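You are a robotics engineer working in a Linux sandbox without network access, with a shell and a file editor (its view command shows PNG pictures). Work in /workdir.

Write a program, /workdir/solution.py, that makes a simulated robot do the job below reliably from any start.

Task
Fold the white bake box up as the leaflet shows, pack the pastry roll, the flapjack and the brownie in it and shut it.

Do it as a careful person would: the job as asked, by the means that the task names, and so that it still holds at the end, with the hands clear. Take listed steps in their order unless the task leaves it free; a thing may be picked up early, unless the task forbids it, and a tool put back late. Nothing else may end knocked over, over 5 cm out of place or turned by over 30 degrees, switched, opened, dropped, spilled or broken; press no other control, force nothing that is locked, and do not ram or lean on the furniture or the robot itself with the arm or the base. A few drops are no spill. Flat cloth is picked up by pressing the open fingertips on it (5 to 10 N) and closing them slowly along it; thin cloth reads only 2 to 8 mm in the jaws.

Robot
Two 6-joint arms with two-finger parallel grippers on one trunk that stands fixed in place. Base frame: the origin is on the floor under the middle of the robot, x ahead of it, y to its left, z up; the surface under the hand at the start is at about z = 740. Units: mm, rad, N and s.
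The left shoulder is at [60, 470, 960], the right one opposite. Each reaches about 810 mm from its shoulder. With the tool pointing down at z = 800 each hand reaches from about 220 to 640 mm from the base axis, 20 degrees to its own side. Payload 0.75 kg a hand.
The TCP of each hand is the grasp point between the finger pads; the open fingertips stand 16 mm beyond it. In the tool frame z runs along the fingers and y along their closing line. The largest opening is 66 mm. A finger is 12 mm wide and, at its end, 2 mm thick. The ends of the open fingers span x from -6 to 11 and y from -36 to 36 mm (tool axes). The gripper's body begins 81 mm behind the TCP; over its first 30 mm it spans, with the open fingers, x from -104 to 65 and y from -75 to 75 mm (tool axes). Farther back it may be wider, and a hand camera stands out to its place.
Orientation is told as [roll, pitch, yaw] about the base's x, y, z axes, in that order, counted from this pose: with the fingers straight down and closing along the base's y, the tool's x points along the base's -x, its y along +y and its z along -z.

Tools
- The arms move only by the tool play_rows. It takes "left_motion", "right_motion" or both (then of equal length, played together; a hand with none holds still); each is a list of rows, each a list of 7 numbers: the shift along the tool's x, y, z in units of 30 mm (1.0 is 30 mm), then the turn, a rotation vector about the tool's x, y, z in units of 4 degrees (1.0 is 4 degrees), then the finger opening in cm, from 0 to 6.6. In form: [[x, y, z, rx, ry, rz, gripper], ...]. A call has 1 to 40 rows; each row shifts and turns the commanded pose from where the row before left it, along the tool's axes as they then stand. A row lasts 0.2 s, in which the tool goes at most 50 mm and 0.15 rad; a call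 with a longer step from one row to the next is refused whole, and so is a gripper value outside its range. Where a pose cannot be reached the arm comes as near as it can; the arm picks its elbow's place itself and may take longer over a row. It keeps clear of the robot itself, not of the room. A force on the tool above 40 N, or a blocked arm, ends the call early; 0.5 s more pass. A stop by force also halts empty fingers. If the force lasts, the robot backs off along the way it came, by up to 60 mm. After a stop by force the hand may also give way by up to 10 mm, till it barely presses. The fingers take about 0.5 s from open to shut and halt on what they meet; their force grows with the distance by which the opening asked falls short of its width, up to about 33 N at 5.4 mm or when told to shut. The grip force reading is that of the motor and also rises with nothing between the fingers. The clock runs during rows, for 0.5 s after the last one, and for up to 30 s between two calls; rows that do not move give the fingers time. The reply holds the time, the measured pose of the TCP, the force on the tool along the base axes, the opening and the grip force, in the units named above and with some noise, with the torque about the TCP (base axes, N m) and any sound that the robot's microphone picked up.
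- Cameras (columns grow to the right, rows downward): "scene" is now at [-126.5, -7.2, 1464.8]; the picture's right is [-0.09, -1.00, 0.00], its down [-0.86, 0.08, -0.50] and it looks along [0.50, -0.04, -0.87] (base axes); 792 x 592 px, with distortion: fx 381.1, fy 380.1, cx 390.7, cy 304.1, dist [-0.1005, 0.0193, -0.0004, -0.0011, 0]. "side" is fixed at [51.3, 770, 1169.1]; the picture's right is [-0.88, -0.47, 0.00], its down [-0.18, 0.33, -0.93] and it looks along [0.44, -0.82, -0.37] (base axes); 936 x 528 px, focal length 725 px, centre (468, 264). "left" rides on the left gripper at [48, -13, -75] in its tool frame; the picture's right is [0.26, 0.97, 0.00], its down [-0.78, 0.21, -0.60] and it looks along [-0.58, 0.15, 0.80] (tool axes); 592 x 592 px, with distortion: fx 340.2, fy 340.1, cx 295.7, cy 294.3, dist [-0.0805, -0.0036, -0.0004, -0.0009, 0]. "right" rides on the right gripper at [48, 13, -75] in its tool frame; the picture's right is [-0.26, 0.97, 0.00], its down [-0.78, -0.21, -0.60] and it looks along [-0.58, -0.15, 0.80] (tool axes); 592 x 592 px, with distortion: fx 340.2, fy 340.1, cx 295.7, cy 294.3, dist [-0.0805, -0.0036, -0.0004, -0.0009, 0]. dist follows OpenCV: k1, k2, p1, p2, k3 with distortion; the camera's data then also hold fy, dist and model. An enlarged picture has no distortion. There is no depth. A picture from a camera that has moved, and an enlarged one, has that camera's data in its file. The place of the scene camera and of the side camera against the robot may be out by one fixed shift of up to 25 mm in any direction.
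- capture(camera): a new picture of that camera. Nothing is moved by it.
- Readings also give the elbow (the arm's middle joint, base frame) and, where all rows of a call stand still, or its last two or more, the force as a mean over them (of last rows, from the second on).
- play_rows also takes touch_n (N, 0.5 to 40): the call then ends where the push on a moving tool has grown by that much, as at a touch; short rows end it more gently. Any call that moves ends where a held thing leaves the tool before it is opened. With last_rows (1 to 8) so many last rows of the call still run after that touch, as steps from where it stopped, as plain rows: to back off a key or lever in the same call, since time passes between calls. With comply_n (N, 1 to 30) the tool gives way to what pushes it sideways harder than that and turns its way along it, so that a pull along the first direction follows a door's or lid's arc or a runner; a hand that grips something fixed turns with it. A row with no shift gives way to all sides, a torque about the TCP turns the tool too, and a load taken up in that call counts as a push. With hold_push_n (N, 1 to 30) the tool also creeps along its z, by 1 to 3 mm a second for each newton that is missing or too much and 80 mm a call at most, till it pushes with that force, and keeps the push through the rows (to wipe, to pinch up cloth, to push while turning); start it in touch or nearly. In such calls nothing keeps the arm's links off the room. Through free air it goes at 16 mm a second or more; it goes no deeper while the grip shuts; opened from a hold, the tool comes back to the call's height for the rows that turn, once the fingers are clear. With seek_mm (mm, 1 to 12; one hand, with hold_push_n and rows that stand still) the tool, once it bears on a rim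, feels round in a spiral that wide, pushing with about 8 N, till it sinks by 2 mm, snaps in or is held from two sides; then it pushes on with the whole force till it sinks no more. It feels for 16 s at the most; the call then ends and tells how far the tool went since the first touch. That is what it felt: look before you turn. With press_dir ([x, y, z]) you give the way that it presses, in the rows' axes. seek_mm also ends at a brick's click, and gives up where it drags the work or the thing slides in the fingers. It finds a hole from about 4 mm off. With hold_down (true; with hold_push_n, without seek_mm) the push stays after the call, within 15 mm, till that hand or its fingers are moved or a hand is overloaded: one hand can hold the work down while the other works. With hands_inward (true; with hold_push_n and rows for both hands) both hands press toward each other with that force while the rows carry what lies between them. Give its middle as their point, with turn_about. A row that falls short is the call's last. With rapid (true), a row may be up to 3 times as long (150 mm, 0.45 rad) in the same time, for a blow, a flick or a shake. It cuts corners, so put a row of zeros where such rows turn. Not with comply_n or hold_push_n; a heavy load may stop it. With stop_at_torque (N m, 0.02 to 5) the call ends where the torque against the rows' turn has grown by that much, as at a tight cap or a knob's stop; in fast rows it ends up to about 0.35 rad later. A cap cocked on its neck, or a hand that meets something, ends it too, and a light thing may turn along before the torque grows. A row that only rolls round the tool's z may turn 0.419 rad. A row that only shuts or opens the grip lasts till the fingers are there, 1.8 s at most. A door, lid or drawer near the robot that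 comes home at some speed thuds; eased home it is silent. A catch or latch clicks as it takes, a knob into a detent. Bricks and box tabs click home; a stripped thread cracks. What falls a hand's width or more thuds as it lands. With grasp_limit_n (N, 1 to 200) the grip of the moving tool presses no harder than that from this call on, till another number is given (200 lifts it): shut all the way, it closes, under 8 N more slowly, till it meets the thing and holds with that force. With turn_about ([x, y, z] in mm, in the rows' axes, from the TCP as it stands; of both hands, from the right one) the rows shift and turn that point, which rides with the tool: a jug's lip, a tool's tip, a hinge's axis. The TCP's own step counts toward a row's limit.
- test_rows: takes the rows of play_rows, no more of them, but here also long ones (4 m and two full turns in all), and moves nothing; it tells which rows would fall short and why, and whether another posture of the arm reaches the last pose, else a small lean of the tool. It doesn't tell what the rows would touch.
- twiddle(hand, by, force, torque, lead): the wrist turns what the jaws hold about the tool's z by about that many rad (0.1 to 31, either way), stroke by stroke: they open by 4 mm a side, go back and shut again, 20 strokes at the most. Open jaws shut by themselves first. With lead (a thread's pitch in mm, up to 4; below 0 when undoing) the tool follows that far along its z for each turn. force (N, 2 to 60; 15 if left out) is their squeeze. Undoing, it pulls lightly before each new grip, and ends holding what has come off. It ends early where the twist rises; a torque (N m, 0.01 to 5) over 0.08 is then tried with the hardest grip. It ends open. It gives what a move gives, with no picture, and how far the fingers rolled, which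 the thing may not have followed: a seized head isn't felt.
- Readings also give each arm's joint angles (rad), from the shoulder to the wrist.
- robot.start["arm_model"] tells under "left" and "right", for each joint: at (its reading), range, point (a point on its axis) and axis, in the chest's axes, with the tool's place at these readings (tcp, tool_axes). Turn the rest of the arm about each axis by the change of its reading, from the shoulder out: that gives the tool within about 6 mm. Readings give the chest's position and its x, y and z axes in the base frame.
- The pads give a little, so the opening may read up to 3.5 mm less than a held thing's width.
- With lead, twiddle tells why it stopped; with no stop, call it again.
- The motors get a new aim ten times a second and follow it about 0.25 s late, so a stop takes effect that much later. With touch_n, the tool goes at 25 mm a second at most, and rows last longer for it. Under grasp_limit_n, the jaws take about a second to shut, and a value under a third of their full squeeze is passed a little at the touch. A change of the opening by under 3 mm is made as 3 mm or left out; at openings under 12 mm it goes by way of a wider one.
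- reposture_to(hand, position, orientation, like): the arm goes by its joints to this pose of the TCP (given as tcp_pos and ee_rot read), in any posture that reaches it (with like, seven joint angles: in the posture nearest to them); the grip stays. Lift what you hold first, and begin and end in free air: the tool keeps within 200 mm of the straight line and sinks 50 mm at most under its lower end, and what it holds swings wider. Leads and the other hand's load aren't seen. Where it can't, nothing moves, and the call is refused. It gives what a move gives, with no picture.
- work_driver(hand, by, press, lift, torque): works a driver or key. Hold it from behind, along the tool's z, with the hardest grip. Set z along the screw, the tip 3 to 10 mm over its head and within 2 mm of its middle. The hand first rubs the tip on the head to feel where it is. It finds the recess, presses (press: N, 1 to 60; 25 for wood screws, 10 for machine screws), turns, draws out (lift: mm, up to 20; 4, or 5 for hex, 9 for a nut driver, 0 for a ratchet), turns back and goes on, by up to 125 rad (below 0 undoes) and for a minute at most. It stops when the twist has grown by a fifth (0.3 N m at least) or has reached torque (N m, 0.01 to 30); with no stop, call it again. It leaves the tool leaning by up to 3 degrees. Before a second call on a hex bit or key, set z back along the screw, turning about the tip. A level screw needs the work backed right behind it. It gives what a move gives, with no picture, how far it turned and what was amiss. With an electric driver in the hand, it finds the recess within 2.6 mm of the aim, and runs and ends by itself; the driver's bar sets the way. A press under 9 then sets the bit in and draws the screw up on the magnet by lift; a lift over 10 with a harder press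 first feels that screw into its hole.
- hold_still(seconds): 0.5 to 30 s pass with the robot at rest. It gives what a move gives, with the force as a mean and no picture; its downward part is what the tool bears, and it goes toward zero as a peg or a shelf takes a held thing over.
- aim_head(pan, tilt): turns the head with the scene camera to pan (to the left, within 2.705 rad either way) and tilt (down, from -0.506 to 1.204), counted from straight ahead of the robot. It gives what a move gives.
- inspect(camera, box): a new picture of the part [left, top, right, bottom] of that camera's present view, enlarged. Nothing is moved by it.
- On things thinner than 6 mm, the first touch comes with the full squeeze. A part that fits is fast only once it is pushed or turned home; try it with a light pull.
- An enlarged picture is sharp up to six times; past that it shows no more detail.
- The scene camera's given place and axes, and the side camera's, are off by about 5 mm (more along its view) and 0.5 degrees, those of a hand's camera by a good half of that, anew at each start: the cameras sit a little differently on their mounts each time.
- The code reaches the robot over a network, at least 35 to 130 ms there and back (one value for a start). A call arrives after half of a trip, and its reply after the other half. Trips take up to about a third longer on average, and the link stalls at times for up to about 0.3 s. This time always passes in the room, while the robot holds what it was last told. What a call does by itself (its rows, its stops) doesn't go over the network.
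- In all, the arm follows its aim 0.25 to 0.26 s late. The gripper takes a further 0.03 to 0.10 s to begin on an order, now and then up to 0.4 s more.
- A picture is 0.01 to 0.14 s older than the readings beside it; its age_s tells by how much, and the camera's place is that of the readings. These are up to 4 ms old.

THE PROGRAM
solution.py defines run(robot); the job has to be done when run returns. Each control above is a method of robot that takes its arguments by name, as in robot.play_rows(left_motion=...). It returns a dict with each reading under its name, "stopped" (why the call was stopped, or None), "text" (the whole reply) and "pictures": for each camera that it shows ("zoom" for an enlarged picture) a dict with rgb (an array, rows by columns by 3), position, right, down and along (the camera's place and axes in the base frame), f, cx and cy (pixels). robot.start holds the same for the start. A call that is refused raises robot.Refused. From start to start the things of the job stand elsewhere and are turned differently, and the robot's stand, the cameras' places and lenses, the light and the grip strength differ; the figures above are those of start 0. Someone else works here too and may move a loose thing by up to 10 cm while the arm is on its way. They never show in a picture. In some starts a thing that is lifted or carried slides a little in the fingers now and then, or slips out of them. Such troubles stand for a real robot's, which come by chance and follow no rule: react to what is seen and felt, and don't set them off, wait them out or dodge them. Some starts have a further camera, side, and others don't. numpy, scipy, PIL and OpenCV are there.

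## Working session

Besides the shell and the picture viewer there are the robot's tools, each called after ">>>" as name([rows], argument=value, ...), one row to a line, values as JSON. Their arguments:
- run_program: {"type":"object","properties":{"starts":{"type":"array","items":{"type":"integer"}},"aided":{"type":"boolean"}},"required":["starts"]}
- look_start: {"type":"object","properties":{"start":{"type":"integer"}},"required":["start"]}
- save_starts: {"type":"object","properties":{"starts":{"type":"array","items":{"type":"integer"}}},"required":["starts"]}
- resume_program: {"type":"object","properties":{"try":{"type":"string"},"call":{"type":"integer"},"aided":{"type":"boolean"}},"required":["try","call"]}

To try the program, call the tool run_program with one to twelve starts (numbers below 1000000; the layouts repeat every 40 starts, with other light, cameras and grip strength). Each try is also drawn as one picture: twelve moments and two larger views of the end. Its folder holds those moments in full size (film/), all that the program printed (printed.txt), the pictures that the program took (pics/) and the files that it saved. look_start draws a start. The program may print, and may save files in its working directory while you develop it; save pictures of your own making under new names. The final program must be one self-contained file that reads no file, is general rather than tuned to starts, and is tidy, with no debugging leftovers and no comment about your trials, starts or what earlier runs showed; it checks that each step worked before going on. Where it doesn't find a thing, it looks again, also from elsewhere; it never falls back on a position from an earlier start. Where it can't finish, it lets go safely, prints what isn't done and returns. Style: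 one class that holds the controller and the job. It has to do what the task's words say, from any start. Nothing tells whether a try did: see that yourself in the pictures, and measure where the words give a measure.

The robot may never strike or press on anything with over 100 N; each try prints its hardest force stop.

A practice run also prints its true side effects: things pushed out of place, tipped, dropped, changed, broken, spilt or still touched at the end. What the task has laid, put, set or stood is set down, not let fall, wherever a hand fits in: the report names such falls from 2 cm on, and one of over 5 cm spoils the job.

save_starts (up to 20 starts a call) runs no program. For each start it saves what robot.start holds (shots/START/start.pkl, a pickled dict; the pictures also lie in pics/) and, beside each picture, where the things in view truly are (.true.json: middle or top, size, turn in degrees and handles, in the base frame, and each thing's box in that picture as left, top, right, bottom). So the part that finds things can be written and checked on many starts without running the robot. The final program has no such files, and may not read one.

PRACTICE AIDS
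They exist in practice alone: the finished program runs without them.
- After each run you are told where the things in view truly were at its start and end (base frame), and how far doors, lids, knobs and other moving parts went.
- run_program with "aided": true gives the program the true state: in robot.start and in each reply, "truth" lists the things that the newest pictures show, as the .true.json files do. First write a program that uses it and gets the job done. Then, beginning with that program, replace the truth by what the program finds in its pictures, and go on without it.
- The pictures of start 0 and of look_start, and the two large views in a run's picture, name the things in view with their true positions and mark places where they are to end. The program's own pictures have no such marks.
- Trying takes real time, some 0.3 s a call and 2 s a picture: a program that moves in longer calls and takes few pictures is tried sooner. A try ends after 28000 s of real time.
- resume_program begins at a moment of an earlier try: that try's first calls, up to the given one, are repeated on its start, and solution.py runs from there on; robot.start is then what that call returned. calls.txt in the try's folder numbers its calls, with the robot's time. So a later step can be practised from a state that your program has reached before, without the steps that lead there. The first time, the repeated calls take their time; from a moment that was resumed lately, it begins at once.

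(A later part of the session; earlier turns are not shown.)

```bash
cd /workdir && cat src/p2.py
```

```text
class BakeBoxJob:
    """The controller of both arms and the job. A step that fails raises RuntimeError."""

    def __init__(self, robot):
        self.robot, self.last = robot, robot.start
        self.troubles = (RuntimeError, robot.Refused)
        self.offset = {h: np.zeros(6) for h in HANDS}
        self.cam_error = {camera: np.zeros(6) for camera in (*HANDS, 'scene')}
        self.tints, self.scene = {}, None
        self.slide = {h: np.zeros(6) for h in HANDS}
        self.bias = {h: np.zeros((2, 6)) for h in HANDS}
        self.load = {h: ZERO for h in HANDS}
        self.grip = {h: 66. for h in HANDS}
        self.sent = {h: self.read_joints(h) for h in HANDS}
        self.goal = dict(self.sent)
        self.box = np.array(FOR_WALLS, float)
        self.angle = dict.fromkeys(HINGES, 0.)
        self.doubt = dict.fromkeys(HINGES, 0.)
        self.bakes = {}
        self.carrying = self.clicked = False

    # ------------------------------------------------------------ arms

    def call(self, name, **args):
        reply = getattr(self.robot, name)(**args)
        self.last = {**self.last, **reply}
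        self.clicked |= bool(re.search('heard.*click', reply.get('text', '')))
        return reply

    def wait(self, seconds):
        self.call('hold_still', seconds=seconds)

    def opening(self, hand):
        return self.last[hand + '_opening']

    def read_joints(self, hand):
        coarse = np.delete(np.array(self.last[hand + '_joint angles'], float), 2)
        tool = Rotation.from_euler('xyz', self.last[hand + '_ee_rot']).as_matrix() @ DOWN
        fine = ik(hand, np.array(self.last[hand + '_tcp_pos'], float), tool, coarse)
        return coarse if fine is None or np.abs(fine - coarse).max() > 0.006 else (fine + coarse) / 2

    def tip_pose(self, hand, q):
        """The true middle of the fingertips and the tool's axes at these joint readings."""
        p, tool = fk(hand, q + self.offset[hand])
        return p + tool @ TIP, tool

    def aim(self, hand):
        return self.tip_pose(hand, self.goal[hand])[0]

    def lag(self, hand):
        """How far the fingertips are from where they should be."""
        return self.tip_pose(hand, self.read_joints(hand))[0] - self.aim(hand)

    def solve(self, hand, tip, tool, near=None):
        q = ik(hand, tip - tool @ TIP, tool, None if near is None else near + self.offset[hand])
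        if q is None:
            return None
        q = q - self.offset[hand]
        return q if (q > Q_MIN + 0.01).all() and (q < Q_MAX - 0.01).all() else None

    def drive(self, hand, q, load):
        """The joint command under which the soft arm comes to q, against its friction and pushing with the load."""
        g, slide = gravity(hand, q), self.slide[hand]
        sag = np.array([0, 3.0, 4.0, 15, 0, 0]) * g
        friction = np.array([3.5, 17 + 0.7 * abs(g[1]), 10, 3.5, 4.5, 4.5])
        learnt = (self.bias[hand][0] * (1 - slide) + self.bias[hand][1] * (1 + slide)) / 2
        p, tool, points, axes = chain(hand, q)
        push = np.cross(axes, p + tool @ TIP - points) @ load / 1000 / STIFFNESS
        return np.clip(q + (slide * friction - sag) / 1000 + learnt + push, Q_MIN, Q_MAX)

    def rows(self, hand, q, grip, load):
        """The rows that take the commanded pose on to these joint angles, opening and push."""
        self.slide[hand] = np.clip(self.slide[hand] + (q - self.goal[hand]) / 0.002, -1, 1)
        command = self.drive(hand, q, load)
        (p0, t0), (p1, t1) = fk(hand, self.sent[hand]), fk(hand, command)
        twist = rotvec(t0.T @ t1)
        count = int(max(np.linalg.norm(p1 - p0) / 48, np.linalg.norm(twist) / 0.145)) + 1
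        self.goal[hand], self.sent[hand], self.grip[hand], self.load[hand] = q, command, grip, load
        return [[*map(float, (t0 @ rotmat(twist * k / count)).T @ (p1 - p0) / count / 30),
                 *map(float, np.degrees(twist) / count / 4), float(np.clip(grip / 10, 0, 6.6))] for k in range(count)]

    def play(self, hand, steps, **options):
        while steps:
            rows, owners = [], []
            for index, step in enumerate(steps):
                rows += self.rows(hand, *step)
                owners += [index] * (len(rows) - len(owners))
                if len(rows) > 34:
                    break
            reply, done = self.call('play_rows', **{hand + '_motion': rows}, **options), owners[-1] + 1
            stopped = reply['stopped']
            if stopped or 'out of reach' in reply['text']:
                self.resync(hand)
            if stopped:
                if self.carrying or 'left the tool' not in stopped:
                    raise RuntimeError(stopped)
                row = re.search(r'row (\d+)', stopped)
                done = owners[min(int(row.group(1)), len(owners)) - 1] + 1 if row else done
                self.call('play_rows', **{hand + '_motion': self.rows(hand, *steps[done - 1])})
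            steps = steps[done:]

    def resync(self, hand):
        """Makes the commanded pose the measured one, so that it is known again."""
        q = self.read_joints(hand)
        p, tool = fk(hand, q)
        try:
            self.call('reposture_to', hand=hand, position=p.tolist(),
                      orientation=Rotation.from_matrix(tool @ DOWN).as_euler('xyz').tolist())
        except self.robot.Refused:
            pass
        self.sent[hand], self.goal[hand] = q, self.read_joints(hand)
        self.slide[hand], self.load[hand] = np.zeros(6), ZERO

    def move(self, hand, *points, speed=100, spin=0.45, **options):
        """Goes straight through points (tip, tool, opening, push); what is None or left out stays as it is."""
        q, steps = self.goal[hand], []
        old = (*self.tip_pose(hand, q), self.grip[hand], self.load[hand])
        for point in points:
            new = [last if x is None else x for x, last in zip((*point, None, None, None, None), old)]
            twist = rotvec(new[1] @ old[1].T)
            count = int(np.ceil(max(np.linalg.norm(new[0] - old[0]) / speed, np.linalg.norm(twist) / spin,
                                    np.linalg.norm(new[3] - old[3]) / 15, 0.1) / 0.2))
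            for u in np.arange(1, count + 1) / count:
                tip, _, grip, load = (a + u * (b - a) for a, b in zip(old, new))
                q = self.solve(hand, tip, rotmat(u * twist) @ old[1], q)
                if q is None:
                    raise RuntimeError(f'the {hand} hand cannot reach {np.round(new[0])}')
                steps.append((q, grip, load))
            old = new
        self.play(hand, steps, **options)

    def swing(self, hand, tip, tool, grip=None):
        """Goes by the joints through free air, with no part of the hand sinking under the lower end of the way."""
        start, end = self.goal[hand], self.solve(hand, tip, tool)
        if end is None:
            raise RuntimeError(f'the {hand} hand cannot reach {np.round(tip)}')

        def lowest(q):
            p, axes = self.tip_pose(hand, q)
            return p[2] + (HAND_CORNERS @ axes[2]).min()

        change, floor, steps = np.abs(end - start), min(lowest(start), lowest(end)), []
        count = int(max(change @ [700, 650, 500, 200, 220, 0] / 26, change.sum() / 0.1, 1)) + 1
        for q in np.linspace(start, end, count + 1)[1:]:
            q = q - EY[[0, 1, 0, 0, 0, 0]] * max(floor - lowest(q), 0) / 400
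            steps.append((q, self.grip[hand] if grip is None else grip, ZERO))
        self.play(hand, steps)

    def settle(self, hand):
        """In free air: takes out what friction and sag have left between the aim and the readings."""
        for _ in range(3):
            error, slide = self.goal[hand] - self.read_joints(hand), self.slide[hand]
            wrong = np.flatnonzero(np.abs(error) * [550, 500, 350, 200, 220, 60] > 1.2)
            if not len(wrong):
                return
            for j in wrong:
                if abs(slide[j]) > 0.9:
                    way = int(slide[j] > 0)
                    self.bias[hand][way, j] = np.clip(self.bias[hand][way, j] + 0.5 * error[j], -0.012, 0.012)
                slide[j] = np.sign(error[j])
            self.move(hand, (), ())

    def push(self, hand, force):
        self.move(hand, (None, None, None, -force * EZ))

    def squeeze(self, hand, opening, force=200):
        self.move(hand, (None, None, opening), (), grasp_limit_n=force)

    def rise(self, hand, height):
        """Stops pushing and takes the fingertips up to this height over the table, drawing in where it must."""
        tip, tool = self.tip_pose(hand, self.goal[hand])
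        if tip[2] < TABLE + height - 1 or self.load[hand].any():
            tip[2] = max(tip[2], TABLE + height)
            while np.linalg.norm(tip - 216 * tool[:, 2] - SHOULDER[hand]) > 602:
                tip = tip + 3 * unit(SHOULDER[hand] - tip)
            self.move(hand, (None, None, None, ZERO), (tip,), speed=120)

    def travel(self, hand, pose, height):
        """Goes, no lower than this height, to stand over a pose (tip, tool, opening)."""
        self.rise(hand, height)
        self.swing(hand, np.r_[pose[0][:2], max(TABLE + height, pose[0][2] + 15)], *pose[1:3])

    def descend(self, hand, pose):
        """Goes level to stand over a pose, then straight down to it."""
        self.move(hand, (np.r_[pose[0][:2], self.aim(hand)[2]], *pose[1:]), pose, speed=70)

    def land(self, hand, pose, force, **options):
        """Comes down on a surface from above and presses on it."""
        tip, tool, grip = pose
        self.descend(hand, (tip + 8 * EZ, tool, grip))
        self.settle(hand)
        self.move(hand, (tip,), (None, None, None, -force * EZ), speed=20, **options)

    def park(self, hand):
        if np.linalg.norm(self.aim(hand) - REST[hand]) > 40:
            self.rise(hand, min(self.box_height() + 25, 230 if hand == RIGHT else 110))
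            self.swing(hand, REST[hand], DOWN, 66)
            self.resync(hand)

    def withdraw(self):
        """Lets go of whatever is held, a bake only once it is low, and takes both hands out of the way."""
        carrying, self.carrying = self.carrying, False
        for hand in HANDS:
            self.resync(hand)
            if hand == LEFT and carrying and self.opening(hand) > 15:
                low = np.r_[self.aim(hand)[:2], min(self.aim(hand)[2], TABLE + 14)]
                try:
                    self.move(hand, (low,), speed=25, touch_n=8)
                except self.troubles:
                    pass
            self.squeeze(hand, min(66, self.opening(hand) + 10))
            self.park(hand)

    def best_flip(self, poses):
        """Which way round (0 or 180) the right hand goes through poses(flip) with the least roll of its wrist."""
        def roll(flip):
            q, most = None, 0
            for tip, tool, *_ in poses(flip):
                q = self.solve(RIGHT, tip, tool, q)
                if q is None:
                    break
                most = max(most, abs(q[5]))
            return most + 10 * (q is None)
        return min((0, 180), key=roll)

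    def reach(self, pose, rolls):
        """The last of these rolls up to which the right hand follows pose(roll) smoothly."""
        q, best = self.goal[RIGHT], rolls[0]
        for roll in rolls:
            new = self.solve(RIGHT, *pose(roll)[:2], q)
            if new is None or new[1] > 1.05 or (roll > rolls[0] and np.abs(new - q).max() > 0.25):
                break
            best, q = roll, new
        return best

    # ------------------------------------------------------------ the box's frame

    def state(self, angles=()):
        return np.r_[self.box, list({**self.angle, **dict(angles)}.values())]

    def world(self, point):
        return placed(point, self.box)

    def local(self, point):
        return (point - self.world(ZERO)) @ rz(self.box[2])

    def spot(self, panel, point, angles=()):
        """Where a point of the flat blank (z from the card's middle, inward) lies in the box's frame."""
        spins, shifts = frames(self.state(angles))
        return self.local(spins[INDEX[panel]] @ point + shifts[INDEX[panel]])

    def box_height(self):
        return np.vstack(panel_corners(self.state()))[:, 2].max() - TABLE

    def pose(self, point, spin, lean=0, way=0, opening=None):
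        return self.world(point), rz(self.box[2]) @ tilted(spin, lean, way), opening

    def leaning(self, hand, point, lean, opening=0):
        """A pose at a point of the box with the wrist leant towards the shoulder, for reach."""
        tip = self.world(point)
        way = bearing(SHOULDER[hand] - tip)
        return tip, tilted(way + 180, lean, way), opening

    def stand(self, foot, way, roll, width, flip, opening=None):
        """A pose with one fingertip at the foot and the other that far off towards 'way', raised by the roll."""
        across = rz(way) @ [cos(roll), 0, sin(roll)]
        return self.pose(foot + across * width / 2, way - 90 + flip, roll, way + 180,
                         width if opening is None else opening)

    def expect(self, name, angle, doubt):
        self.angle[name], self.doubt[name] = angle, doubt

    # ------------------------------------------------------------ seeing

    def view(self, camera, around=None, size=None):
        """A picture and its camera's true pose; of the scene camera also enlarged, around a point."""
        if around is None:
            pic = dict(self.call('capture', camera=camera)['pictures'][camera])
            self.scene = pic if camera == 'scene' else self.scene
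        else:
            eye, axes = self.cam_pose(self.scene)
            middle, shape = project(self.scene, around, eye, axes), np.array(self.scene['rgb'].shape[1::-1])
            half = size * self.scene['f'] / np.linalg.norm(around - eye) * shape / shape[0]
            corner = np.clip(middle - half, 0, shape - 2 * half)
            box = np.r_[corner, corner + 2 * half].astype(int).tolist()
            pic = dict(self.call('inspect', camera=camera, box=box)['pictures']['zoom'])
        pic['camera'] = camera
        if camera in HANDS:
            (eye, axes), (at, turned) = told_pose(pic), mount(camera)
            tool, read = rotmat(rotvec(axes @ turned.T)), self.read_joints(camera)
            q = ik(camera, eye - tool @ at, tool, read)
            pic['q'] = q if q is not None and np.abs(q - read).max() < 0.02 else read
            pic['opening'] = self.opening(camera)
        return prepare(pic), self.cam_pose(pic)

    def cam_pose(self, pic):
        camera = pic['camera']
        error = self.cam_error[camera]
        if camera == 'scene':
            eye, axes = told_pose(pic)
            return eye + error[:3], rotmat(error[3:]) @ axes
        (p, tool), (at, turned) = fk(camera, pic['q'] + self.offset[camera]), mount(camera, error)
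        return p + tool @ at, tool @ turned

    def box_view(self):
        corners = np.vstack(panel_corners(self.state()))
        middle = (corners.min(0) + corners.max(0)) / 2
        return self.view('scene', middle, np.linalg.norm(corners - middle, axis=1).max() + 35)

    def fit(self, views, state, slack):
        """The state that suits the views, the views with their cameras eased to it, and the share of edges seen."""
        state, views = fit_box(views, state, np.r_[slack, slack, slack / 2.3, list(self.doubt.values())])
        marks = edge_marks(views[0], state)
        return state, views, (marks > 0.5).sum() / max(len(marks), 70)

    def locate(self, view, yaws):
        """Searches the whole table for the box."""
        fits = [self.fit([view], np.r_[place, self.state()[3:]], 8)
                for place in search_box(view, self.state(), yaws)[:3]]
        return max(fits, key=lambda fit: fit[2], default=(self.state(), [view], 0))

    def look(self, *hinges, hand=None):
        """Measures the box, searching widely for the angles of these hinges. False if it isn't made out."""
        views = [self.box_view()]
        state, _, share = self.fit(views, self.state(), 10)
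        if share < 0.7:
            other, _, other_share = self.locate(views[0], self.box[2] + np.arange(-40, 41, 4))
            state, share = (other, other_share) if other_share > share else (state, share)
        if share < 0.5:
            return False
        if hand:
            views.append(self.view(hand))
        state, views, _ = self.fit(views, state, 3)
        for name in hinges:
            k, group = 2 + INDEX[name], {name}
            for other in HINGES:
                group |= {other} if PANELS[other][0] in group else set()

            def merit(angle):
                tried = np.r_[state[:k], angle, state[k + 1:]]
                seen = sum((edge_marks(view, tried, group) - 0.4).sum() for view in views)
                return seen - 0.5 * ((angle - self.angle[name]) / max(self.doubt[name], 8)) ** 2

            state[k] = max(np.arange(0, 111, 2.), key=merit)
        self.doubt.update(dict.fromkeys(hinges, 3.))
        state = self.fit(views, state, 2)[0] if hinges else state
        self.box, self.angle = np.r_[state[:2], wrap(state[2])], dict(zip(HINGES, state[3:]))
        return True

    def survey(self, *hinges):
        """Measures the box with both hands out of the way, searching the whole scene if need be."""
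        for hand in HANDS:
            self.park(hand)
        for _ in range(3):
            if self.look(*hinges):
                return
            self.box = self.locate(self.view('scene'), np.arange(0, 360, 5))[0][:3]
        raise RuntimeError('the box is not to be made out')

    def hover(self, pose, *hinges, height=80):
        """Brings the right hand over pose() and measures the box from there."""
        for _ in range(3):
            before = pose()[0]
            self.travel(RIGHT, pose(), height)
            if not self.look(*hinges, hand=RIGHT):
                self.park(RIGHT)
                if not self.look(*hinges):
                    raise RuntimeError('the box is not to be made out')
            if np.linalg.norm(pose()[0] - before) < 30:
                return
        raise RuntimeError('the box keeps moving')

    def colour_view(self, camera, *zoom):
        """A view with each pixel's tint against the card's, and with where no black arm or finger hides it."""
        pic, cam = self.view(camera, *zoom)
        card, wood = self.tints[camera]
        rgb = cv2.GaussianBlur(pic['smooth'], (0, 0), 1)
        pic['tints'] = ((tints(rgb) - card) * WOOD.sum() / (wood - card).sum()).astype(np.float32)
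        black = (rgb[..., 0] < 0.28 * np.percentile(rgb[..., 0], 95)) & (pic['tints'][..., 0] < 0.2)
        pic['unhidden'] = 1 - (black & (pic['clear'] < 0.5)).astype(np.float32)
        return pic, cam

    def find_bakes(self, wanted):
        self.park(LEFT)
        for zoom in ((np.array([450, 90, TABLE]), 400), (np.array([430, -100, TABLE]), 450), ()):
            self.bakes = search_bakes(self.colour_view('scene', *zoom))
            if wanted in self.bakes:
                return
        raise RuntimeError(f'the {wanted} is not to be seen')

    def find_blank(self):
        for hand in HANDS:
            self.resync(hand)
            self.park(hand)
        for pan, tilt in ((-0.1, 0.9), (-0.4, 0.9), (0.25, 0.9), (-0.1, 0.7)):
            self.call('aim_head', pan=pan, tilt=tilt)
            self.box = self.locate(self.view('scene'), np.arange(0, 360, 5))[0][:3]
            view = self.box_view()
            self.box = self.fit([view], self.state(), 8)[0][:3]
            match = match_outline(*view, self.state())
            if match:
                self.box[2] = wrap(self.box[2])
                return self.adjust([match], {})
        raise RuntimeError('the flat box is not to be seen')

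    def calibrate(self, *hands):
        """Finds the arms' joint offsets and the cameras' true mounts from views of the flat blank."""
        for _ in range(3):
            start, matches, fingers = self.box.copy(), [match_outline(*self.box_view(), self.state())], {}
            for hand in hands:
                middle, pics = self.world((0, -60, 0)), []
                for x, y, z, *turn in VIEWS[hand]:
                    tip, tool = middle + (x, y, z), tilted(*turn)
                    if self.solve(hand, tip, tool) is not None:
                        self.swing(hand, tip, tool, 66)
                        self.settle(hand)
                        view = self.view(hand)
                        pics.append(view[0])
                        matches.append(match_outline(*view, self.state()))
                fingers[hand] = match_fingers(hand, pics) if pics else None
                self.park(hand)
            self.survey()
            matches = [m for m in matches if m]
            cameras = [m['pic']['camera'] for m in matches]
            unmoved = self.misplaced(start) < 6
            if unmoved and 'scene' in cameras and all(cameras.count(hand) >= 3 for hand in hands):
                self.adjust(matches, fingers)
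                for camera in set(cameras):
                    self.tints[camera] = np.median([m['tints'] for m in matches if m['pic']['camera'] == camera], 0)
                return
        raise RuntimeError('the cameras do not make out the flat box')

    def adjust(self, matches, fingers):
        """Takes on the joint offsets, camera mounts and place of the blank that explain all matches together."""
        spread = np.r_[[0.015, 0.015, 0.015, 0.05, 0.03, 0.05] * 2, ([3.] * 3 + [0.004] * 3) * 2,
                       [15.] * 3, [0.01] * 3, 100, 100, 60]
        prior = np.r_[np.zeros(30), self.box]
        start = np.concatenate([*self.offset.values(), *self.cam_error.values(), self.box])

        def misfit(match, places, cam):
            return ((project(match['pic'], places, *cam) - match['found']) * match['normal']).sum(1)

        def residuals(y):
            *parts, self.box = np.split(y * spread + prior, range(6, 31, 6))
            self.offset, self.cam_error = dict(zip(HANDS, parts)), dict(zip(self.cam_error, parts[2:]))
            return np.concatenate([misfit(m, self.world(m['points']), self.cam_pose(m['pic'])) / 2 for m in matches]
                                  + [misfit(m, m['points'], mount(hand, self.cam_error[hand]))
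                                     for hand, m in fingers.items()] + [y])

        residuals(least_squares(residuals, (start - prior) / spread, loss='soft_l1', f_scale=1.5, max_nfev=30).x)
```

```bash
cd /workdir && cat src/p3.py
```

```text
    # ------------------------------------------------------------ moving the box

    def insist(self, done, act, tries=4):
        """Acts until done() holds; after a try that went wrong the hands draw back and the box is looked at anew."""
        for _ in range(tries):
            if done():
                return
            try:
                act()
            except self.troubles as trouble:
                print(f'trying again, as {trouble}')
                self.withdraw()
                self.survey(*[name for name in HINGES if self.doubt[name] > 5])
        if not done():
            raise RuntimeError(f'{tries} tries did not do it')

    def misplaced(self, target):
        return np.hypot(*(self.box - target)[:2]) + 2.5 * abs(wrap(self.box[2] - target[2]))

    def draw_near(self):
        """Presses the fingertips on the flat blank and draws it, without turning it, to where it is easy to reach."""
        def target():
            return np.array([400 + max(0, -0.8 * wrap(self.box[2], 180)), FOR_WALLS[1], self.box[2]])

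        def act():
            flip = self.best_flip(lambda f: [self.pose((0, -30, CARD), 90 + f)])
            self.hover(lambda: self.pose((0, -30, CARD), 90 + flip, opening=66), height=60)
            self.land(RIGHT, self.pose((0, -30, CARD), 90 + flip, opening=66), 5)
            self.box = target()
            self.move(RIGHT, self.pose((0, -30, CARD), 90 + flip), speed=60)
            self.survey()

        self.insist(lambda: self.misplaced(target()) < 30, act)

    def place(self, target, tolerance=12):
        self.insist(lambda: self.misplaced(target) < tolerance, lambda: self.carry_box(target), 7)

    def carry_box(self, target):
        """Pinches a side wall that stands, the nearer if both do, and slides the box by it towards the target."""
        wall, sx = ('right side', -1) if self.angle['right side'] > 60 else ('left side', 1)
        turn = wrap(target[2] - self.box[2])
        end = np.array([*(target[:2] if abs(turn) < 80 else self.box[:2]), self.box[2] + np.clip(turn, -80, 80)])

        def pose(flip, box=None):
            box = self.box if box is None else box
            return placed(self.spot(wall, (sx * 121, 0, 0)), box), rz(box[2]) @ tilted(90 + flip), 22

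        flip = self.best_flip(lambda f: [pose(f, box) for box in np.linspace(self.box, end, 4)])
        self.hover(lambda: pose(flip), height=max(85, self.box_height() + 25))
        self.descend(RIGHT, pose(flip))
        self.squeeze(RIGHT, 0, 15)
        if self.opening(RIGHT) < 0.9 or self.lag(RIGHT)[2] > 8:
            raise RuntimeError('the wall is not between the fingers')
        self.move(RIGHT, *[pose(flip, box)[:2] for box in np.linspace(self.box, end, 4)[1:]], speed=80, spin=0.3)
        self.box = end
        self.squeeze(RIGHT, 22)
        self.survey()

    # ------------------------------------------------------------ creasing

    def hinge(self, name):
        """A point of a hinge that lies flat, the way to its panel's free edge, and the distance to that edge."""
        _, at, way, shape = PANELS[name]
        length = 54.8 if name == 'top' else max((np.array(shape) - at) @ way)
        return np.array([*at, CARD]), np.array([*way, 0.]), length

    def crease(self, name, least, rest, station=None):
        """Folds a panel up, with the box at a station, till it stays at no less than the least angle."""
        def over(flip):
            at, way, length = self.hinge(name)
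            return self.stand(at - way * 8, bearing(way), 0, 66, flip)

        def act():
            if station:
                self.place(station, 32 if rounds else 12)
            rounds.append(name)
            at, way, _ = self.hinge(name)
            flip = self.best_flip(lambda f: [self.stand(at - way * 15, bearing(way), roll, 50, f)
                                             for roll in (0, 20, 40)])
            if np.linalg.norm(self.aim(RIGHT) - over(flip)[0]) > 120:
                self.hover(lambda: over(flip), height=max(80, self.box_height() + 25))
            if self.angle[name] < 32:
                self.pry(name, flip, len(misses))
            elif self.angle[name] < 66 or name in SIDES:
                self.bend(name, flip, rest / KEPT_SHARE)
            else:
                self.stroke(name, flip, rest / KEPT_SHARE)
            self.hover(lambda: over(flip), name)
            if self.angle[name] < 6:
                misses.append(name)

        rounds, misses = [], []
        self.insist(lambda: self.angle[name] >= least, act, 12)

    def pry(self, name, flip, misses):
        """One fingertip stands on the card by the hinge; the other pinches the free edge and rolls it up."""
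        at, way, length = self.hinge(name)
        angle = self.angle[name]
        width = min(66, length * cos(angle) + 19)
        gap = min(7.5, (width - length * cos(angle)) / 2)
        foot, inward = at + way * (length * cos(angle) + gap - width), -rz(self.box[2]) @ way
        level = (0.7, 1.5, -0.1, 2.3, -0.9)[misses % 5] - np.degrees(CARD / width)

        def pose(roll, width, opening=None):
            return self.stand(foot, bearing(way), roll, width, flip, opening)

        def load(roll):
            return 3 * inward - (10.5 + 2 * sin(roll)) * EZ

        def holds():
            return self.last['right_finger_force'] > 2

        self.land(RIGHT, pose(level, width), 8)
        limit = (34 if name == 'top' else 20) if angle < 6 else self.reach(lambda r: pose(r, 40), range(0, 54, 2)) - 2
        self.move(RIGHT, pose(level, width - gap, width - gap - 7), (), (None, None, None, 3 * inward - 9 * EZ),
                  grasp_limit_n=8)
        if holds():
            now, roll = self.opening(RIGHT), 7
            self.expect(name, angle + 8, 15)
            self.move(RIGHT, (*pose(3, now, now - 7), load(0)), pose(roll, now, now - 7),
                      spin=0.1 if angle < 6 else 0.2)
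            while holds() and roll < limit:
                now, roll = self.opening(RIGHT), min(roll + 15, limit)
                self.move(RIGHT, (*pose(roll, now - 2, now - 9), load(roll)), spin=0.22)
            if holds():
                self.wait(4)
            now = self.opening(RIGHT)
            self.expect(name, max(angle, 0.55 * (angle + 1.2 * roll) - 2), 12)
            self.move(RIGHT, (*pose(roll / 2, now, now - 4), -7 * EZ))
        self.squeeze(RIGHT, width)
        self.move(RIGHT, (*pose(0, width), ZERO))

    def bend(self, name, flip, peak):
        """Grips a raised panel by its faces, close to the hinge, and bends it on."""
        at, way, length = self.hinge(name)

        def pose(roll, opening=None):
            return self.stand(at + 13 * (cos(roll) * EZ - sin(roll) * way), bearing(way), roll, 0, flip, opening)

        roll, width = np.clip(self.angle[name] - 60, -22, 0), min(60, length * cos(self.angle[name]) + 16)
        outer = at + way * (length * cos(self.angle[name]) + 9) + 2 * EZ
        self.descend(RIGHT, self.stand(outer - (way * cos(roll) + EZ * sin(roll)) * width, bearing(way), roll, width,
                                       flip))
        self.doubt[name] = 30
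        self.move(RIGHT, pose(roll, 0), (), (), speed=25, grasp_limit_n=15)
        if self.opening(RIGHT) < 0.9 or self.opening(RIGHT) > 12:
            raise RuntimeError('the panel is not between the fingers')
        self.move(RIGHT, pose(0))
        most = self.reach(pose, range(0, int(min(peak - 89, 55)), 2))
        self.move(RIGHT, *[pose(roll) for roll in np.linspace(0, most, 5)[1:]], spin=0.35)
        self.wait(8)
        self.expect(name, KEPT_SHARE * (90 + most), 10)
        self.move(RIGHT, pose(most / 2), pose(0))
        self.squeeze(RIGHT, 20 + length * cos(self.angle[name]))

    def stroke(self, name, flip, peak):
        """One fingertip stands on the card inside the hinge; the other sweeps the raised panel over towards it."""
        at, way, length = self.hinge(name)

        def edge(angle):
            return -length * cos(angle) - 1.5 * sin(angle), length * sin(angle) - 1.5 * cos(angle) - 1.5

        def touching(angle, most):
            """Roll and opening at which the moving finger holds the panel at this angle."""
            x, z = edge(angle)
            far, slope = np.hypot(inside - x, z), bearing((inside - x, z))
            roll = most if angle > 120 else min(most, slope - np.degrees(np.arcsin(min(14 / far, 1))))
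            if angle < roll + 85:
                return roll, far * (cos(slope - roll) - 0.095 * sin(slope - roll))
            return roll, (inside * sin(angle) + 1.5 + 1.5 * cos(angle)) / sin(angle - roll)

        def pose(roll, width, opening=None):
            return self.stand(at - way * inside, bearing(way), roll, min(width, 66), flip, opening)

        start = self.angle[name]
        x, z = edge(start)
        inside = min(length - 4, np.sqrt(63.5 ** 2 - z * z) + x)
        roll, width = touching(start, min(38, start - 52))
        self.land(RIGHT, pose(roll, width + 6), 9)
        most, inward = self.reach(lambda r: pose(r, 25), range(int(roll), 40, 2)) - 1, -rz(self.box[2]) @ way
        peak = min(peak, max(a for a in range(90, 170) if edge(a)[0] < inside + edge(a)[1] * np.tan(np.radians(most + 5))))
        self.expect(name, KEPT_SHARE * peak, 15)
        for angle in (*np.arange(start + 12, peak - 8, 20), peak):
            roll, width = touching(angle, min(most, angle - 52))
            self.move(RIGHT, (*pose(roll, width, width - 1), 2 * inward - (11 + 2 * (angle > 110)) * EZ),
                      spin=0.25, speed=20, grasp_limit_n=200)
            if self.lag(RIGHT)[2] > 9:
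                raise RuntimeError('the finger is caught on the edge')
        self.wait(8)
        roll, width = touching(max(start, KEPT_SHARE * peak), most)
        self.move(RIGHT, (*pose(roll, width + 7), -6 * EZ), speed=30)

    # ------------------------------------------------------------ the walls

    def pin(self, point, lean=33):
        """The left hand holds the card down with its shut fingertips."""
        pose = self.leaning(LEFT, point, lean)
        self.travel(LEFT, pose, 78)
        self.land(LEFT, pose, 9, grasp_limit_n=10)

    def fold_ear(self, name, sx, sy):
        """Grips an ear from above and swings it far in, while the left hand holds the blank."""
        wall = PANELS[name][0]

        def pose(angle, flip, upright=None, opening=None):
            point = self.spot(name, (sx * 125.5, sy * 106.7, 0), {name: angle, wall: upright or self.angle[wall]})
            return self.pose(point, sy * (sx * angle - 90) + flip, opening=opening)

        if not self.load[LEFT].any():
            self.place(FOR_WALLS)
            self.pin((-sx * 64, 158, CARD))
        start = self.angle[name]
        flip = self.best_flip(lambda f: [pose(a, f) for a in np.linspace(start, 153, 6)])
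        self.hover(lambda: pose(start, flip, opening=24))
        self.descend(RIGHT, pose(start, flip))
        self.doubt[name] = 40
        self.squeeze(RIGHT, 0, 5)
        if self.opening(RIGHT) < 0.9 or self.lag(RIGHT)[2] > 8:
            raise RuntimeError('the ear is not between the fingers')
        self.move(RIGHT, *[pose(a, flip, 92) for a in np.linspace(start, 153, 11)[1:]])
        self.wait(8)
        self.move(RIGHT, *[pose(a, flip, 90) for a in np.linspace(153, 92, 5)[1:]])
        self.squeeze(RIGHT, 16)
        self.expect(name, 89, 8)
        self.rise(RIGHT, 80)
        self.look(name, hand=RIGHT)

    def fold_ears(self, side, sx):
        for name, sy in ((f'{side} front ear', 1), (f'{side} back ear', -1)):
            self.insist(lambda: self.angle[name] > 60, lambda: self.fold_ear(name, sx, sy))
        self.park(LEFT)

    def raise_front(self):
        """The right hand holds the base while the left gets under the inner wall and lifts the front wall."""
        if self.angle['front'] < 10:
            self.crease('top', 20, 20, FOR_WALLS)
        self.place(FOR_WALLS)
        flip = self.best_flip(lambda f: [self.stand((0, 2, CARD), 90, 30, 0, f)])
        self.hover(lambda: self.stand((0, 2, CARD), 90, 30, 0, flip), height=max(80, self.box_height() + 20))
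        self.land(RIGHT, self.stand((0, 2, CARD), 90, 30, 0, flip), 10)
        front, top = self.angle['front'], self.angle['top']

        def pose(front, top, along, lean, off=1.5, lower=0):
            point = self.spot('inner', (-30, 131.9 + along, -off), {'front': front, 'top': top})
            return self.leaning(LEFT, point - lower * EZ, lean)

        path = [(front, top + 4, 48, 35, 0, 12), (3, 42, 48, 35, 0, 12), (15, 45, 48, 36, 0, 12),
                (30, 45, 40, 39, 1.5, 3), (45, 45, 37, 43), (60, 42, 37, 47), (75, 40, 37, 51), (90, 36, 37, 54),
                (97, 34, 37, 55)]
        tip, tool, _ = pose(front, top, 48, 35, 0, 12)
        tip = tip + rz(self.box[2]) @ (0, 14, 0)
        self.travel(LEFT, (tip, tool, 0), 75)
        self.move(LEFT, (tip,), grasp_limit_n=10)
        self.settle(LEFT)
        self.expect('front', 52, 15)
        self.expect('top', 28, 10)
        self.move(LEFT, *[pose(*step) for step in path if step[0] >= front or front < 3], speed=40)
        self.wait(8)
        self.move(LEFT, pose(75, 30, 37, 51), pose(50, 20, 37, 45, 10), speed=60)
        self.rise(LEFT, 130)
        self.survey('front', 'top')

    def fold_over(self):
        """The right hand holds the back down while the left folds the inner wall over the ears, into the box."""
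        def anchor(flip):
            return self.pose((0, -100, CARD), 90 + flip, 25, -90, 56)

        def pose(front, top, inner, along, roll=0, width=0, off=2.7, opening=None):
            angles = {'front': front, 'top': top, 'inner': max(inner, start['inner'])}
            tool = rz(self.box[2]) @ ry(-22) @ rx(-roll) @ DOWN
            tip = self.world(self.spot('inner', (-15, 131.9 + along, -off), angles))
            return tip + tool[:, 1] * width / 2, tool, width if opening is None else opening

        self.place(FOR_LOCKING, 10)
        flip = self.best_flip(lambda f: [anchor(f)])
        self.hover(lambda: anchor(flip), height=125)
        self.land(RIGHT, anchor(flip), 10)
        self.look('front', 'top')
        start = dict(self.angle)
        front, top = start['front'], start['top']
        first = pose(front, top, 0, 35, 42, 0, 15)
        self.travel(LEFT, first, first[0][2] - TABLE + 60)
        self.move(LEFT, first, grasp_limit_n=200)
        self.settle(LEFT)
        for name in ('front', 'top', 'inner'):
            self.expect(name, 88, 25)
        path = ((0, front, top, 0, 35, 42), (0, max(front, 70), top + 9, 0, 35, 32), (1, 90, top + 19, 0, 35, 20),
                (3, 91, max(70, top + 19), 0, 35, 8, 48), (4, 91, 90, 0, 35, 0, 53), (4, 90, 96, 16, 35, 0, 52),
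                (4, 90, 97, 34, 36, 0, 44), (4, 90, 97, 50, 37, 0, 34), (2, 90, 97, 58, 38, 0, 28))
        for force, *step in path:
            self.move(LEFT, (*pose(*step), -force * EZ), speed=40)
        self.move(LEFT, (*pose(90, 90, 90, 36, 0, 10, 1.5, 0), ZERO), (), (), speed=30)
        self.wait(3)
        tip = self.aim(LEFT)
        self.move(LEFT, (tip + 5 * EZ, None, None, 4 * EZ), (), (tip, None, None, -4 * EZ), (), speed=20)
        self.move(LEFT, (None, None, 24, ZERO), ())
        self.rise(LEFT, 120)
        self.survey('front', 'top', 'inner')

    def seat_front(self):
        """Presses on the wall's top, so that the tabs click into their slots."""
        flip = self.best_flip(lambda f: [self.pose((0, 69, 55), 90 + f)])
        self.hover(lambda: self.pose((0, 69, 55), 90 + flip, opening=0), height=100)
        self.land(RIGHT, self.pose((0, 69, 55), 90 + flip, opening=0), 4)
        for force in (8, 13):
            self.push(RIGHT, force)
        if self.clicked:
            for name in HINGES:
                if self.angle[name] > 50:
                    self.expect(name, 90, 1.5)
        self.survey()

    def lock_front(self):
        if self.angle['front'] < 75 or self.angle['top'] + self.angle['inner'] < 150:
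            self.fold_over()
        if self.angle['front'] > 75:
            self.seat_front()

    def raise_back(self):
        """The left hand holds the base while the right takes the far wing and swings back wall and lid up."""
        def pose(back, flip, opening=None):
            point = self.spot('left wing', (108.8, -195, 0), {'back': back})
            return self.pose(point, 90 + flip, back - 40, 90, opening)

        self.place(FOR_PACKING)
        start = self.angle['back']
        flip = self.best_flip(lambda f: [pose(back, f) for back in (start, 40, 74)])
        self.pin((-30, 5, CARD), 32)
        self.look()
        tip, tool, _ = pose(start, flip)
        self.travel(RIGHT, (tip - 80 * tool[:, 2], tool, 30), 90)
        self.move(RIGHT, (tip - 60 * tool[:, 2],), (tip,), speed=70)
        self.squeeze(RIGHT, 0, 10)
        if self.opening(RIGHT) < 0.9:
            raise RuntimeError('the wing is not between the fingers')
        self.expect('back', 34, 15)
        self.move(RIGHT, *[pose(back, flip) for back in np.linspace(start, 74, 11)], speed=60)
        self.wait(8)
        self.move(RIGHT, *[pose(back, flip) for back in np.linspace(74, 38, 5)], speed=60)
        self.squeeze(RIGHT, 26)
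        tip, tool, _ = pose(38, flip)
        self.move(RIGHT, (tip - 90 * tool[:, 2],))
        self.survey('back')

    # ------------------------------------------------------------ packing

    def grasp(self, name):
        """The best pose for the left hand at a bake, and its lean: along the bake, askew only for reach."""
        x, y, yaw = self.bakes[name]
        options = []
        for turn, lean, tilt, skew in itertools.product(range(0, 360, 90 if name == 'brownie' else 180), (30, 38, 45),
                                                        (0, -6, 6, -12, 12), (0, -10, 10, -20, 20)):
            tool = rz(yaw + turn + skew) @ rx(tilt) @ ry(-lean) @ DOWN
            centre = np.array([x, y, TABLE + 4 + BAKES[name][2] / 2])
            tip = centre + tool[:, 2] * (BAKES[name][2] / 2 - 9 - abs(tilt) / 5) / cos(lean)
            body, q = tip + HAND_CORNERS @ tool.T, self.solve(LEFT, tip, tool)
            if q is not None and np.linalg.norm(body[-1] - SHOULDER[LEFT]) < 594:
                over_deck = (body[:, 0] < 210) & (body[:, 2] < 875)
                cost = lean / 4 + abs(tilt) + 1.5 * abs(skew) + 100 * over_deck.any() + 20 * (abs(q[5]) > 2.6)
                cost += 6 * unit(tool[:2, 2]) @ unit((SHOULDER[LEFT] - tip)[:2]) + 15 * (body[:4, 1].min() < 0)
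                options.append((cost, turn, lean, tilt, skew))
        if not options:
            raise RuntimeError(f'the {name} is out of reach')
        _, turn, lean, tilt, skew = min(options)

        def pose(place, tilt=0, lean=lean):
            tool = rz(place[2]) @ rx(tilt) @ ry(-lean) @ DOWN
            centre = np.array([*place[:2], TABLE + 4 + BAKES[name][2] / 2])
            return centre + tool[:, 2] * (BAKES[name][2] / 2 - 9 - abs(tilt) / 5) / cos(lean), tool

        return pose, turn + skew, tilt

    def put(self, name):
        """Takes a bake, with a soft grip, and sets it down in its lane of the box."""
        self.park(RIGHT)
        pose, turn, tilt = self.grasp(name)
        in_box = np.abs(self.local(placed(ZERO, self.bakes[name]))[:2]).max() < 85
        tip, tool = pose(self.bakes[name] + (0, 0, turn), tilt)
        back = -unit(tool[:, 2] * (1, 1, 0))
        self.travel(LEFT, (tip + 25 * back, tool, min(66, BAKES[name][1] + (12 if in_box else 22))), 85)
        self.move(LEFT, (tip + 25 * back + (60 if in_box else 42) * EZ,))
        self.settle(LEFT)
        place, mark, _ = fit_bake(self.colour_view(LEFT), name, self.bakes[name], 3)
        if mark < 1.3 and not in_box:
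            known = self.bakes[name]
            self.find_bakes(name)
            if np.abs(self.bakes[name] - known)[:2].max() > 5:
                return
            self.travel(LEFT, (tip, tool, min(66, BAKES[name][1] + 22)), 85)
        elif not in_box:
            tip, tool = pose((place + self.bakes[name]) / 2 + (0, 0, turn), tilt)
        self.move(LEFT, (tip + 30 * EZ, tool), (tip,), speed=40)
        self.squeeze(LEFT, 0, 5)
        width = self.opening(LEFT)
        if width < 15:
            self.squeeze(LEFT, 60)
            return self.find_bakes(name)
        self.carrying = True
        self.move(LEFT, (tip + 40 * EZ,), speed=50)
        tip, tool = pose((*self.world((BAKES[name][5], -6, 0))[:2], self.box[2] - 90))
        self.rise(LEFT, 82)
        self.swing(LEFT, tip + 70 * EZ, tool)
        self.move(LEFT, (tip + 32 * EZ,), speed=50)
        self.settle(LEFT)
        if self.opening(LEFT) < 15:
            raise RuntimeError('it has slipped out of the fingers')
        self.move(LEFT, (tip,), speed=25)
        self.carrying = False
        self.squeeze(LEFT, self.opening(LEFT) + 9)
        self.move(LEFT, (tip + 75 * EZ,), speed=50)

    def spread(self):
        """Opens the fingers between the two long bakes, to make room for the brownie."""
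        tip, tool, _ = self.pose((0, -10, 12), -90, 30, 90)
        self.travel(LEFT, (tip, tool, 0), 82)
        self.move(LEFT, (tip + 25 * EZ,), speed=60)
        self.settle(LEFT)
        self.move(LEFT, (tip,), speed=30)
        self.move(LEFT, *[(None, None, opening) for opening in range(4, 57, 4)], grasp_limit_n=6)
        self.move(LEFT, (None, None, 44), (tip + 70 * EZ,), speed=60)

    def packed(self, name, neatly=True):
        """Whether a bake is seen to lie in the box, clear of the lid's wings and flap, and neatly in its lane."""
        self.find_bakes(name)
        x, y, _ = self.local(placed(ZERO, self.bakes[name]))
        lane, askew = BAKES[name][5], abs(wrap(self.bakes[name][2] - self.box[2] - 90, 180))
        inside = abs(x) < 72 and -36 < y < 24
        if not neatly or name == 'brownie':
            return inside and (not neatly or abs(x) < 20)
        return inside and x * np.sign(lane) > 30 and (askew < 10 or abs(x) > 48)

    def pack(self, name):
        def act():
            self.place(FOR_PACKING, 25)
            if name == 'brownie' and not self.packed(name, False):
                self.spread()
            self.put(name)
            self.survey()

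        self.insist(lambda: self.packed(name), act, 6)

    # ------------------------------------------------------------ shutting

    def shut_lid(self):
        """The right hand sweeps the lid over and backs the rear wall while the left steers the flap in."""
        def sweep(back, lid, along, lean, width=0, off=2.5):
            finger = self.spot('lid', (0, -125 - along, -off), {'back': back, 'lid': max(lid, start['lid'])})
            return self.stand(finger - width * np.array([0, cos(lean), sin(lean)]), 90, lean, width, flip)

        def backing(lid):
            roll = 90 - lid + np.degrees(np.arcsin((1.5 - 1.5 * cos(lid) + 14.5 * sin(lid)) / 62))
            return self.stand((0, -75.5, 38), 90, roll, 62, flip)

        def on_flap(lid, flap, off=4.5):
            along = min(29, (52.5 + 138.2 * cos(lid) - 63) / sin(lid + flap - 90))
            point = self.spot('flap', (0, -263.2 - along, -off), {'back': 90, 'lid': lid, 'flap': flap})
            return (self.world(point),)

        start, flip, ahead = dict(self.angle), 0, rz(self.box[2]) @ EY
        flip = self.best_flip(lambda f: [self.stand((0, y, z), 90, lean, 0, f)
                                         for y, z, lean in ((-220, 90, 68), (-78, 162, 58), (-50, 50, 15))])
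        stop, tool, _ = self.pose((0, 77, 40), -90, 48, 90)
        self.travel(LEFT, (stop + 25 * ahead, tool, 40), 90)
        self.move(LEFT, (stop + 12 * ahead,), (stop,), speed=50, grasp_limit_n=200)
        self.settle(LEFT)
        lean = min(70, 150 - start['back'] - start['lid'])
        tip, tool, _ = sweep(start['back'], 0, 122, lean, 0, 22)
        self.swing(RIGHT, tip - 60 * ahead + 40 * EZ, tool, 0)
        self.move(RIGHT, (tip,), grasp_limit_n=200)
        self.settle(RIGHT)
        for name in ('back', 'lid', 'flap'):
            self.doubt[name] = 25
        self.move(RIGHT, *[sweep(*step) for step in (
            (start['back'], 0, 122, lean), (70, 0, 114, min(lean, 62)), (90, 0, 110, min(lean, 58)),
            (90, 12, 106, 56), (90, 25, 102, 54))], speed=50)
        for step in ((90, 36, 96, 50), (90, 48, 90, 45), (90, 48, 50, 36), (90, 48, 50, 36, 62)):
            self.move(RIGHT, sweep(*step), speed=40)
            if self.lag(RIGHT)[2] > 9:
                raise RuntimeError('a wing is caught on the wall')
        for lid in (max(50, start['lid']), 58):
            self.move(RIGHT, backing(lid), speed=30)
            self.settle(RIGHT)
        flap = start['flap']
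        self.move(LEFT, (stop + 25 * ahead,), (on_flap(58, flap, 18)[0] + 15 * ahead,), on_flap(58, flap, 12))
        self.settle(LEFT)
        self.move(LEFT, *[on_flap(58, angle) for angle in np.linspace(flap, 110, 4)], speed=30)
        for lid, flap, pressed in ((63, 110, 64), (68, 110, 70), (72, 110, 76), (76, 110, 81), (80, 100, 86)):
            self.move(LEFT, on_flap(lid, flap), speed=30)
            self.move(RIGHT, backing(pressed), speed=30)
        tip = self.aim(LEFT)
        self.move(LEFT, (tip + 25 * ahead + 10 * EZ,), (tip + 60 * ahead + 50 * EZ,), speed=50)
        self.move(RIGHT, (self.aim(RIGHT) - 6 * ahead + 10 * EZ,), speed=20)
        self.move(RIGHT, (self.aim(RIGHT) - 60 * ahead + 60 * EZ,), speed=50)
        for name, angle in (('back', 88), ('lid', 82), ('flap', 85)):
            self.expect(name, angle, 25)
        self.survey('back', 'lid', 'flap')

    def press_lid(self):
        """Presses the tucked lid down level with the rim."""
        flip = self.best_flip(lambda f: [self.pose((0, 50, 54), 90 + f)])
        self.hover(lambda: self.pose((0, 50, 54), 90 + flip, opening=50), height=self.box_height() + 40)
        tip, tool, grip = self.pose((0, 50, 54), 90 + flip, opening=50)
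        self.descend(RIGHT, (tip + 25 * EZ, tool, grip))
        self.settle(RIGHT)
        self.move(RIGHT, (tip, None, None, -1 * EZ), speed=20)
        self.wait(10)
        self.expect('lid', 92, 8)
        self.survey('lid')

    def shut(self):
        def raised():
            return 180 - self.angle['back'] - self.angle['lid']

        def act():
            if raised() > 17:
                self.place(FOR_PACKING, 25)
                self.shut_lid()
            else:
                self.press_lid()

        self.insist(lambda: raised() < 2.5, act, 6)

    # ------------------------------------------------------------ the job

    def steps(self):
        return [
            ('find the flat box', self.find_blank),
            ('measure the right arm', lambda: self.calibrate(RIGHT)),
            ('draw the box near', self.draw_near),
            ('fold up the nearer side', lambda: self.crease(SIDES[int(cos(self.box[2]) < 0)], 74, 88)),
            ('turn the box square', lambda: self.place(FOR_WALLS)),
            ('measure both arms', lambda: self.calibrate(RIGHT, LEFT)),
            ('fold up the other side', lambda: self.crease(min(SIDES, key=self.angle.get), 74, 88, FOR_WALLS)),
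            ('fold in the right ears', lambda: self.fold_ears('right', -1)),
            ('fold in the left ears', lambda: self.fold_ears('left', 1)),
            ('raise the front wall', lambda: self.insist(lambda: self.angle['front'] > 38, self.raise_front)),
            ('lock the front wall', lambda: self.insist(lambda: self.clicked, self.lock_front)),
            ('fold the right wing', lambda: self.crease('right wing', 88, 94, FOR_NEAR_WING)),
            ('fold the left wing', lambda: self.crease('left wing', 88, 94, FOR_FAR_WING)),
            ('fold the flap', lambda: self.crease('flap', 50, 58, FOR_FLAP)),
            ('raise the back wall', lambda: self.insist(lambda: self.angle['back'] > 24, self.raise_back)),
            *[(f'pack the {name}', lambda name=name: self.pack(name)) for name in BAKES],
            ('shut the lid', self.shut),
        ]

    def work(self):
        steps = self.steps()
        try:
            while steps:
                steps[0][1]()
                print(f'done: {steps.pop(0)[0]}')
        except self.troubles as trouble:
            print(f'stopped, as {trouble}; not done: {", ".join(name for name, _ in steps)}')
            try:
                self.withdraw()
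            except self.troubles as trouble:
                print(f'the hands could not be drawn back: {trouble}')


def run(robot):
    BakeBoxJob(robot).work()
```

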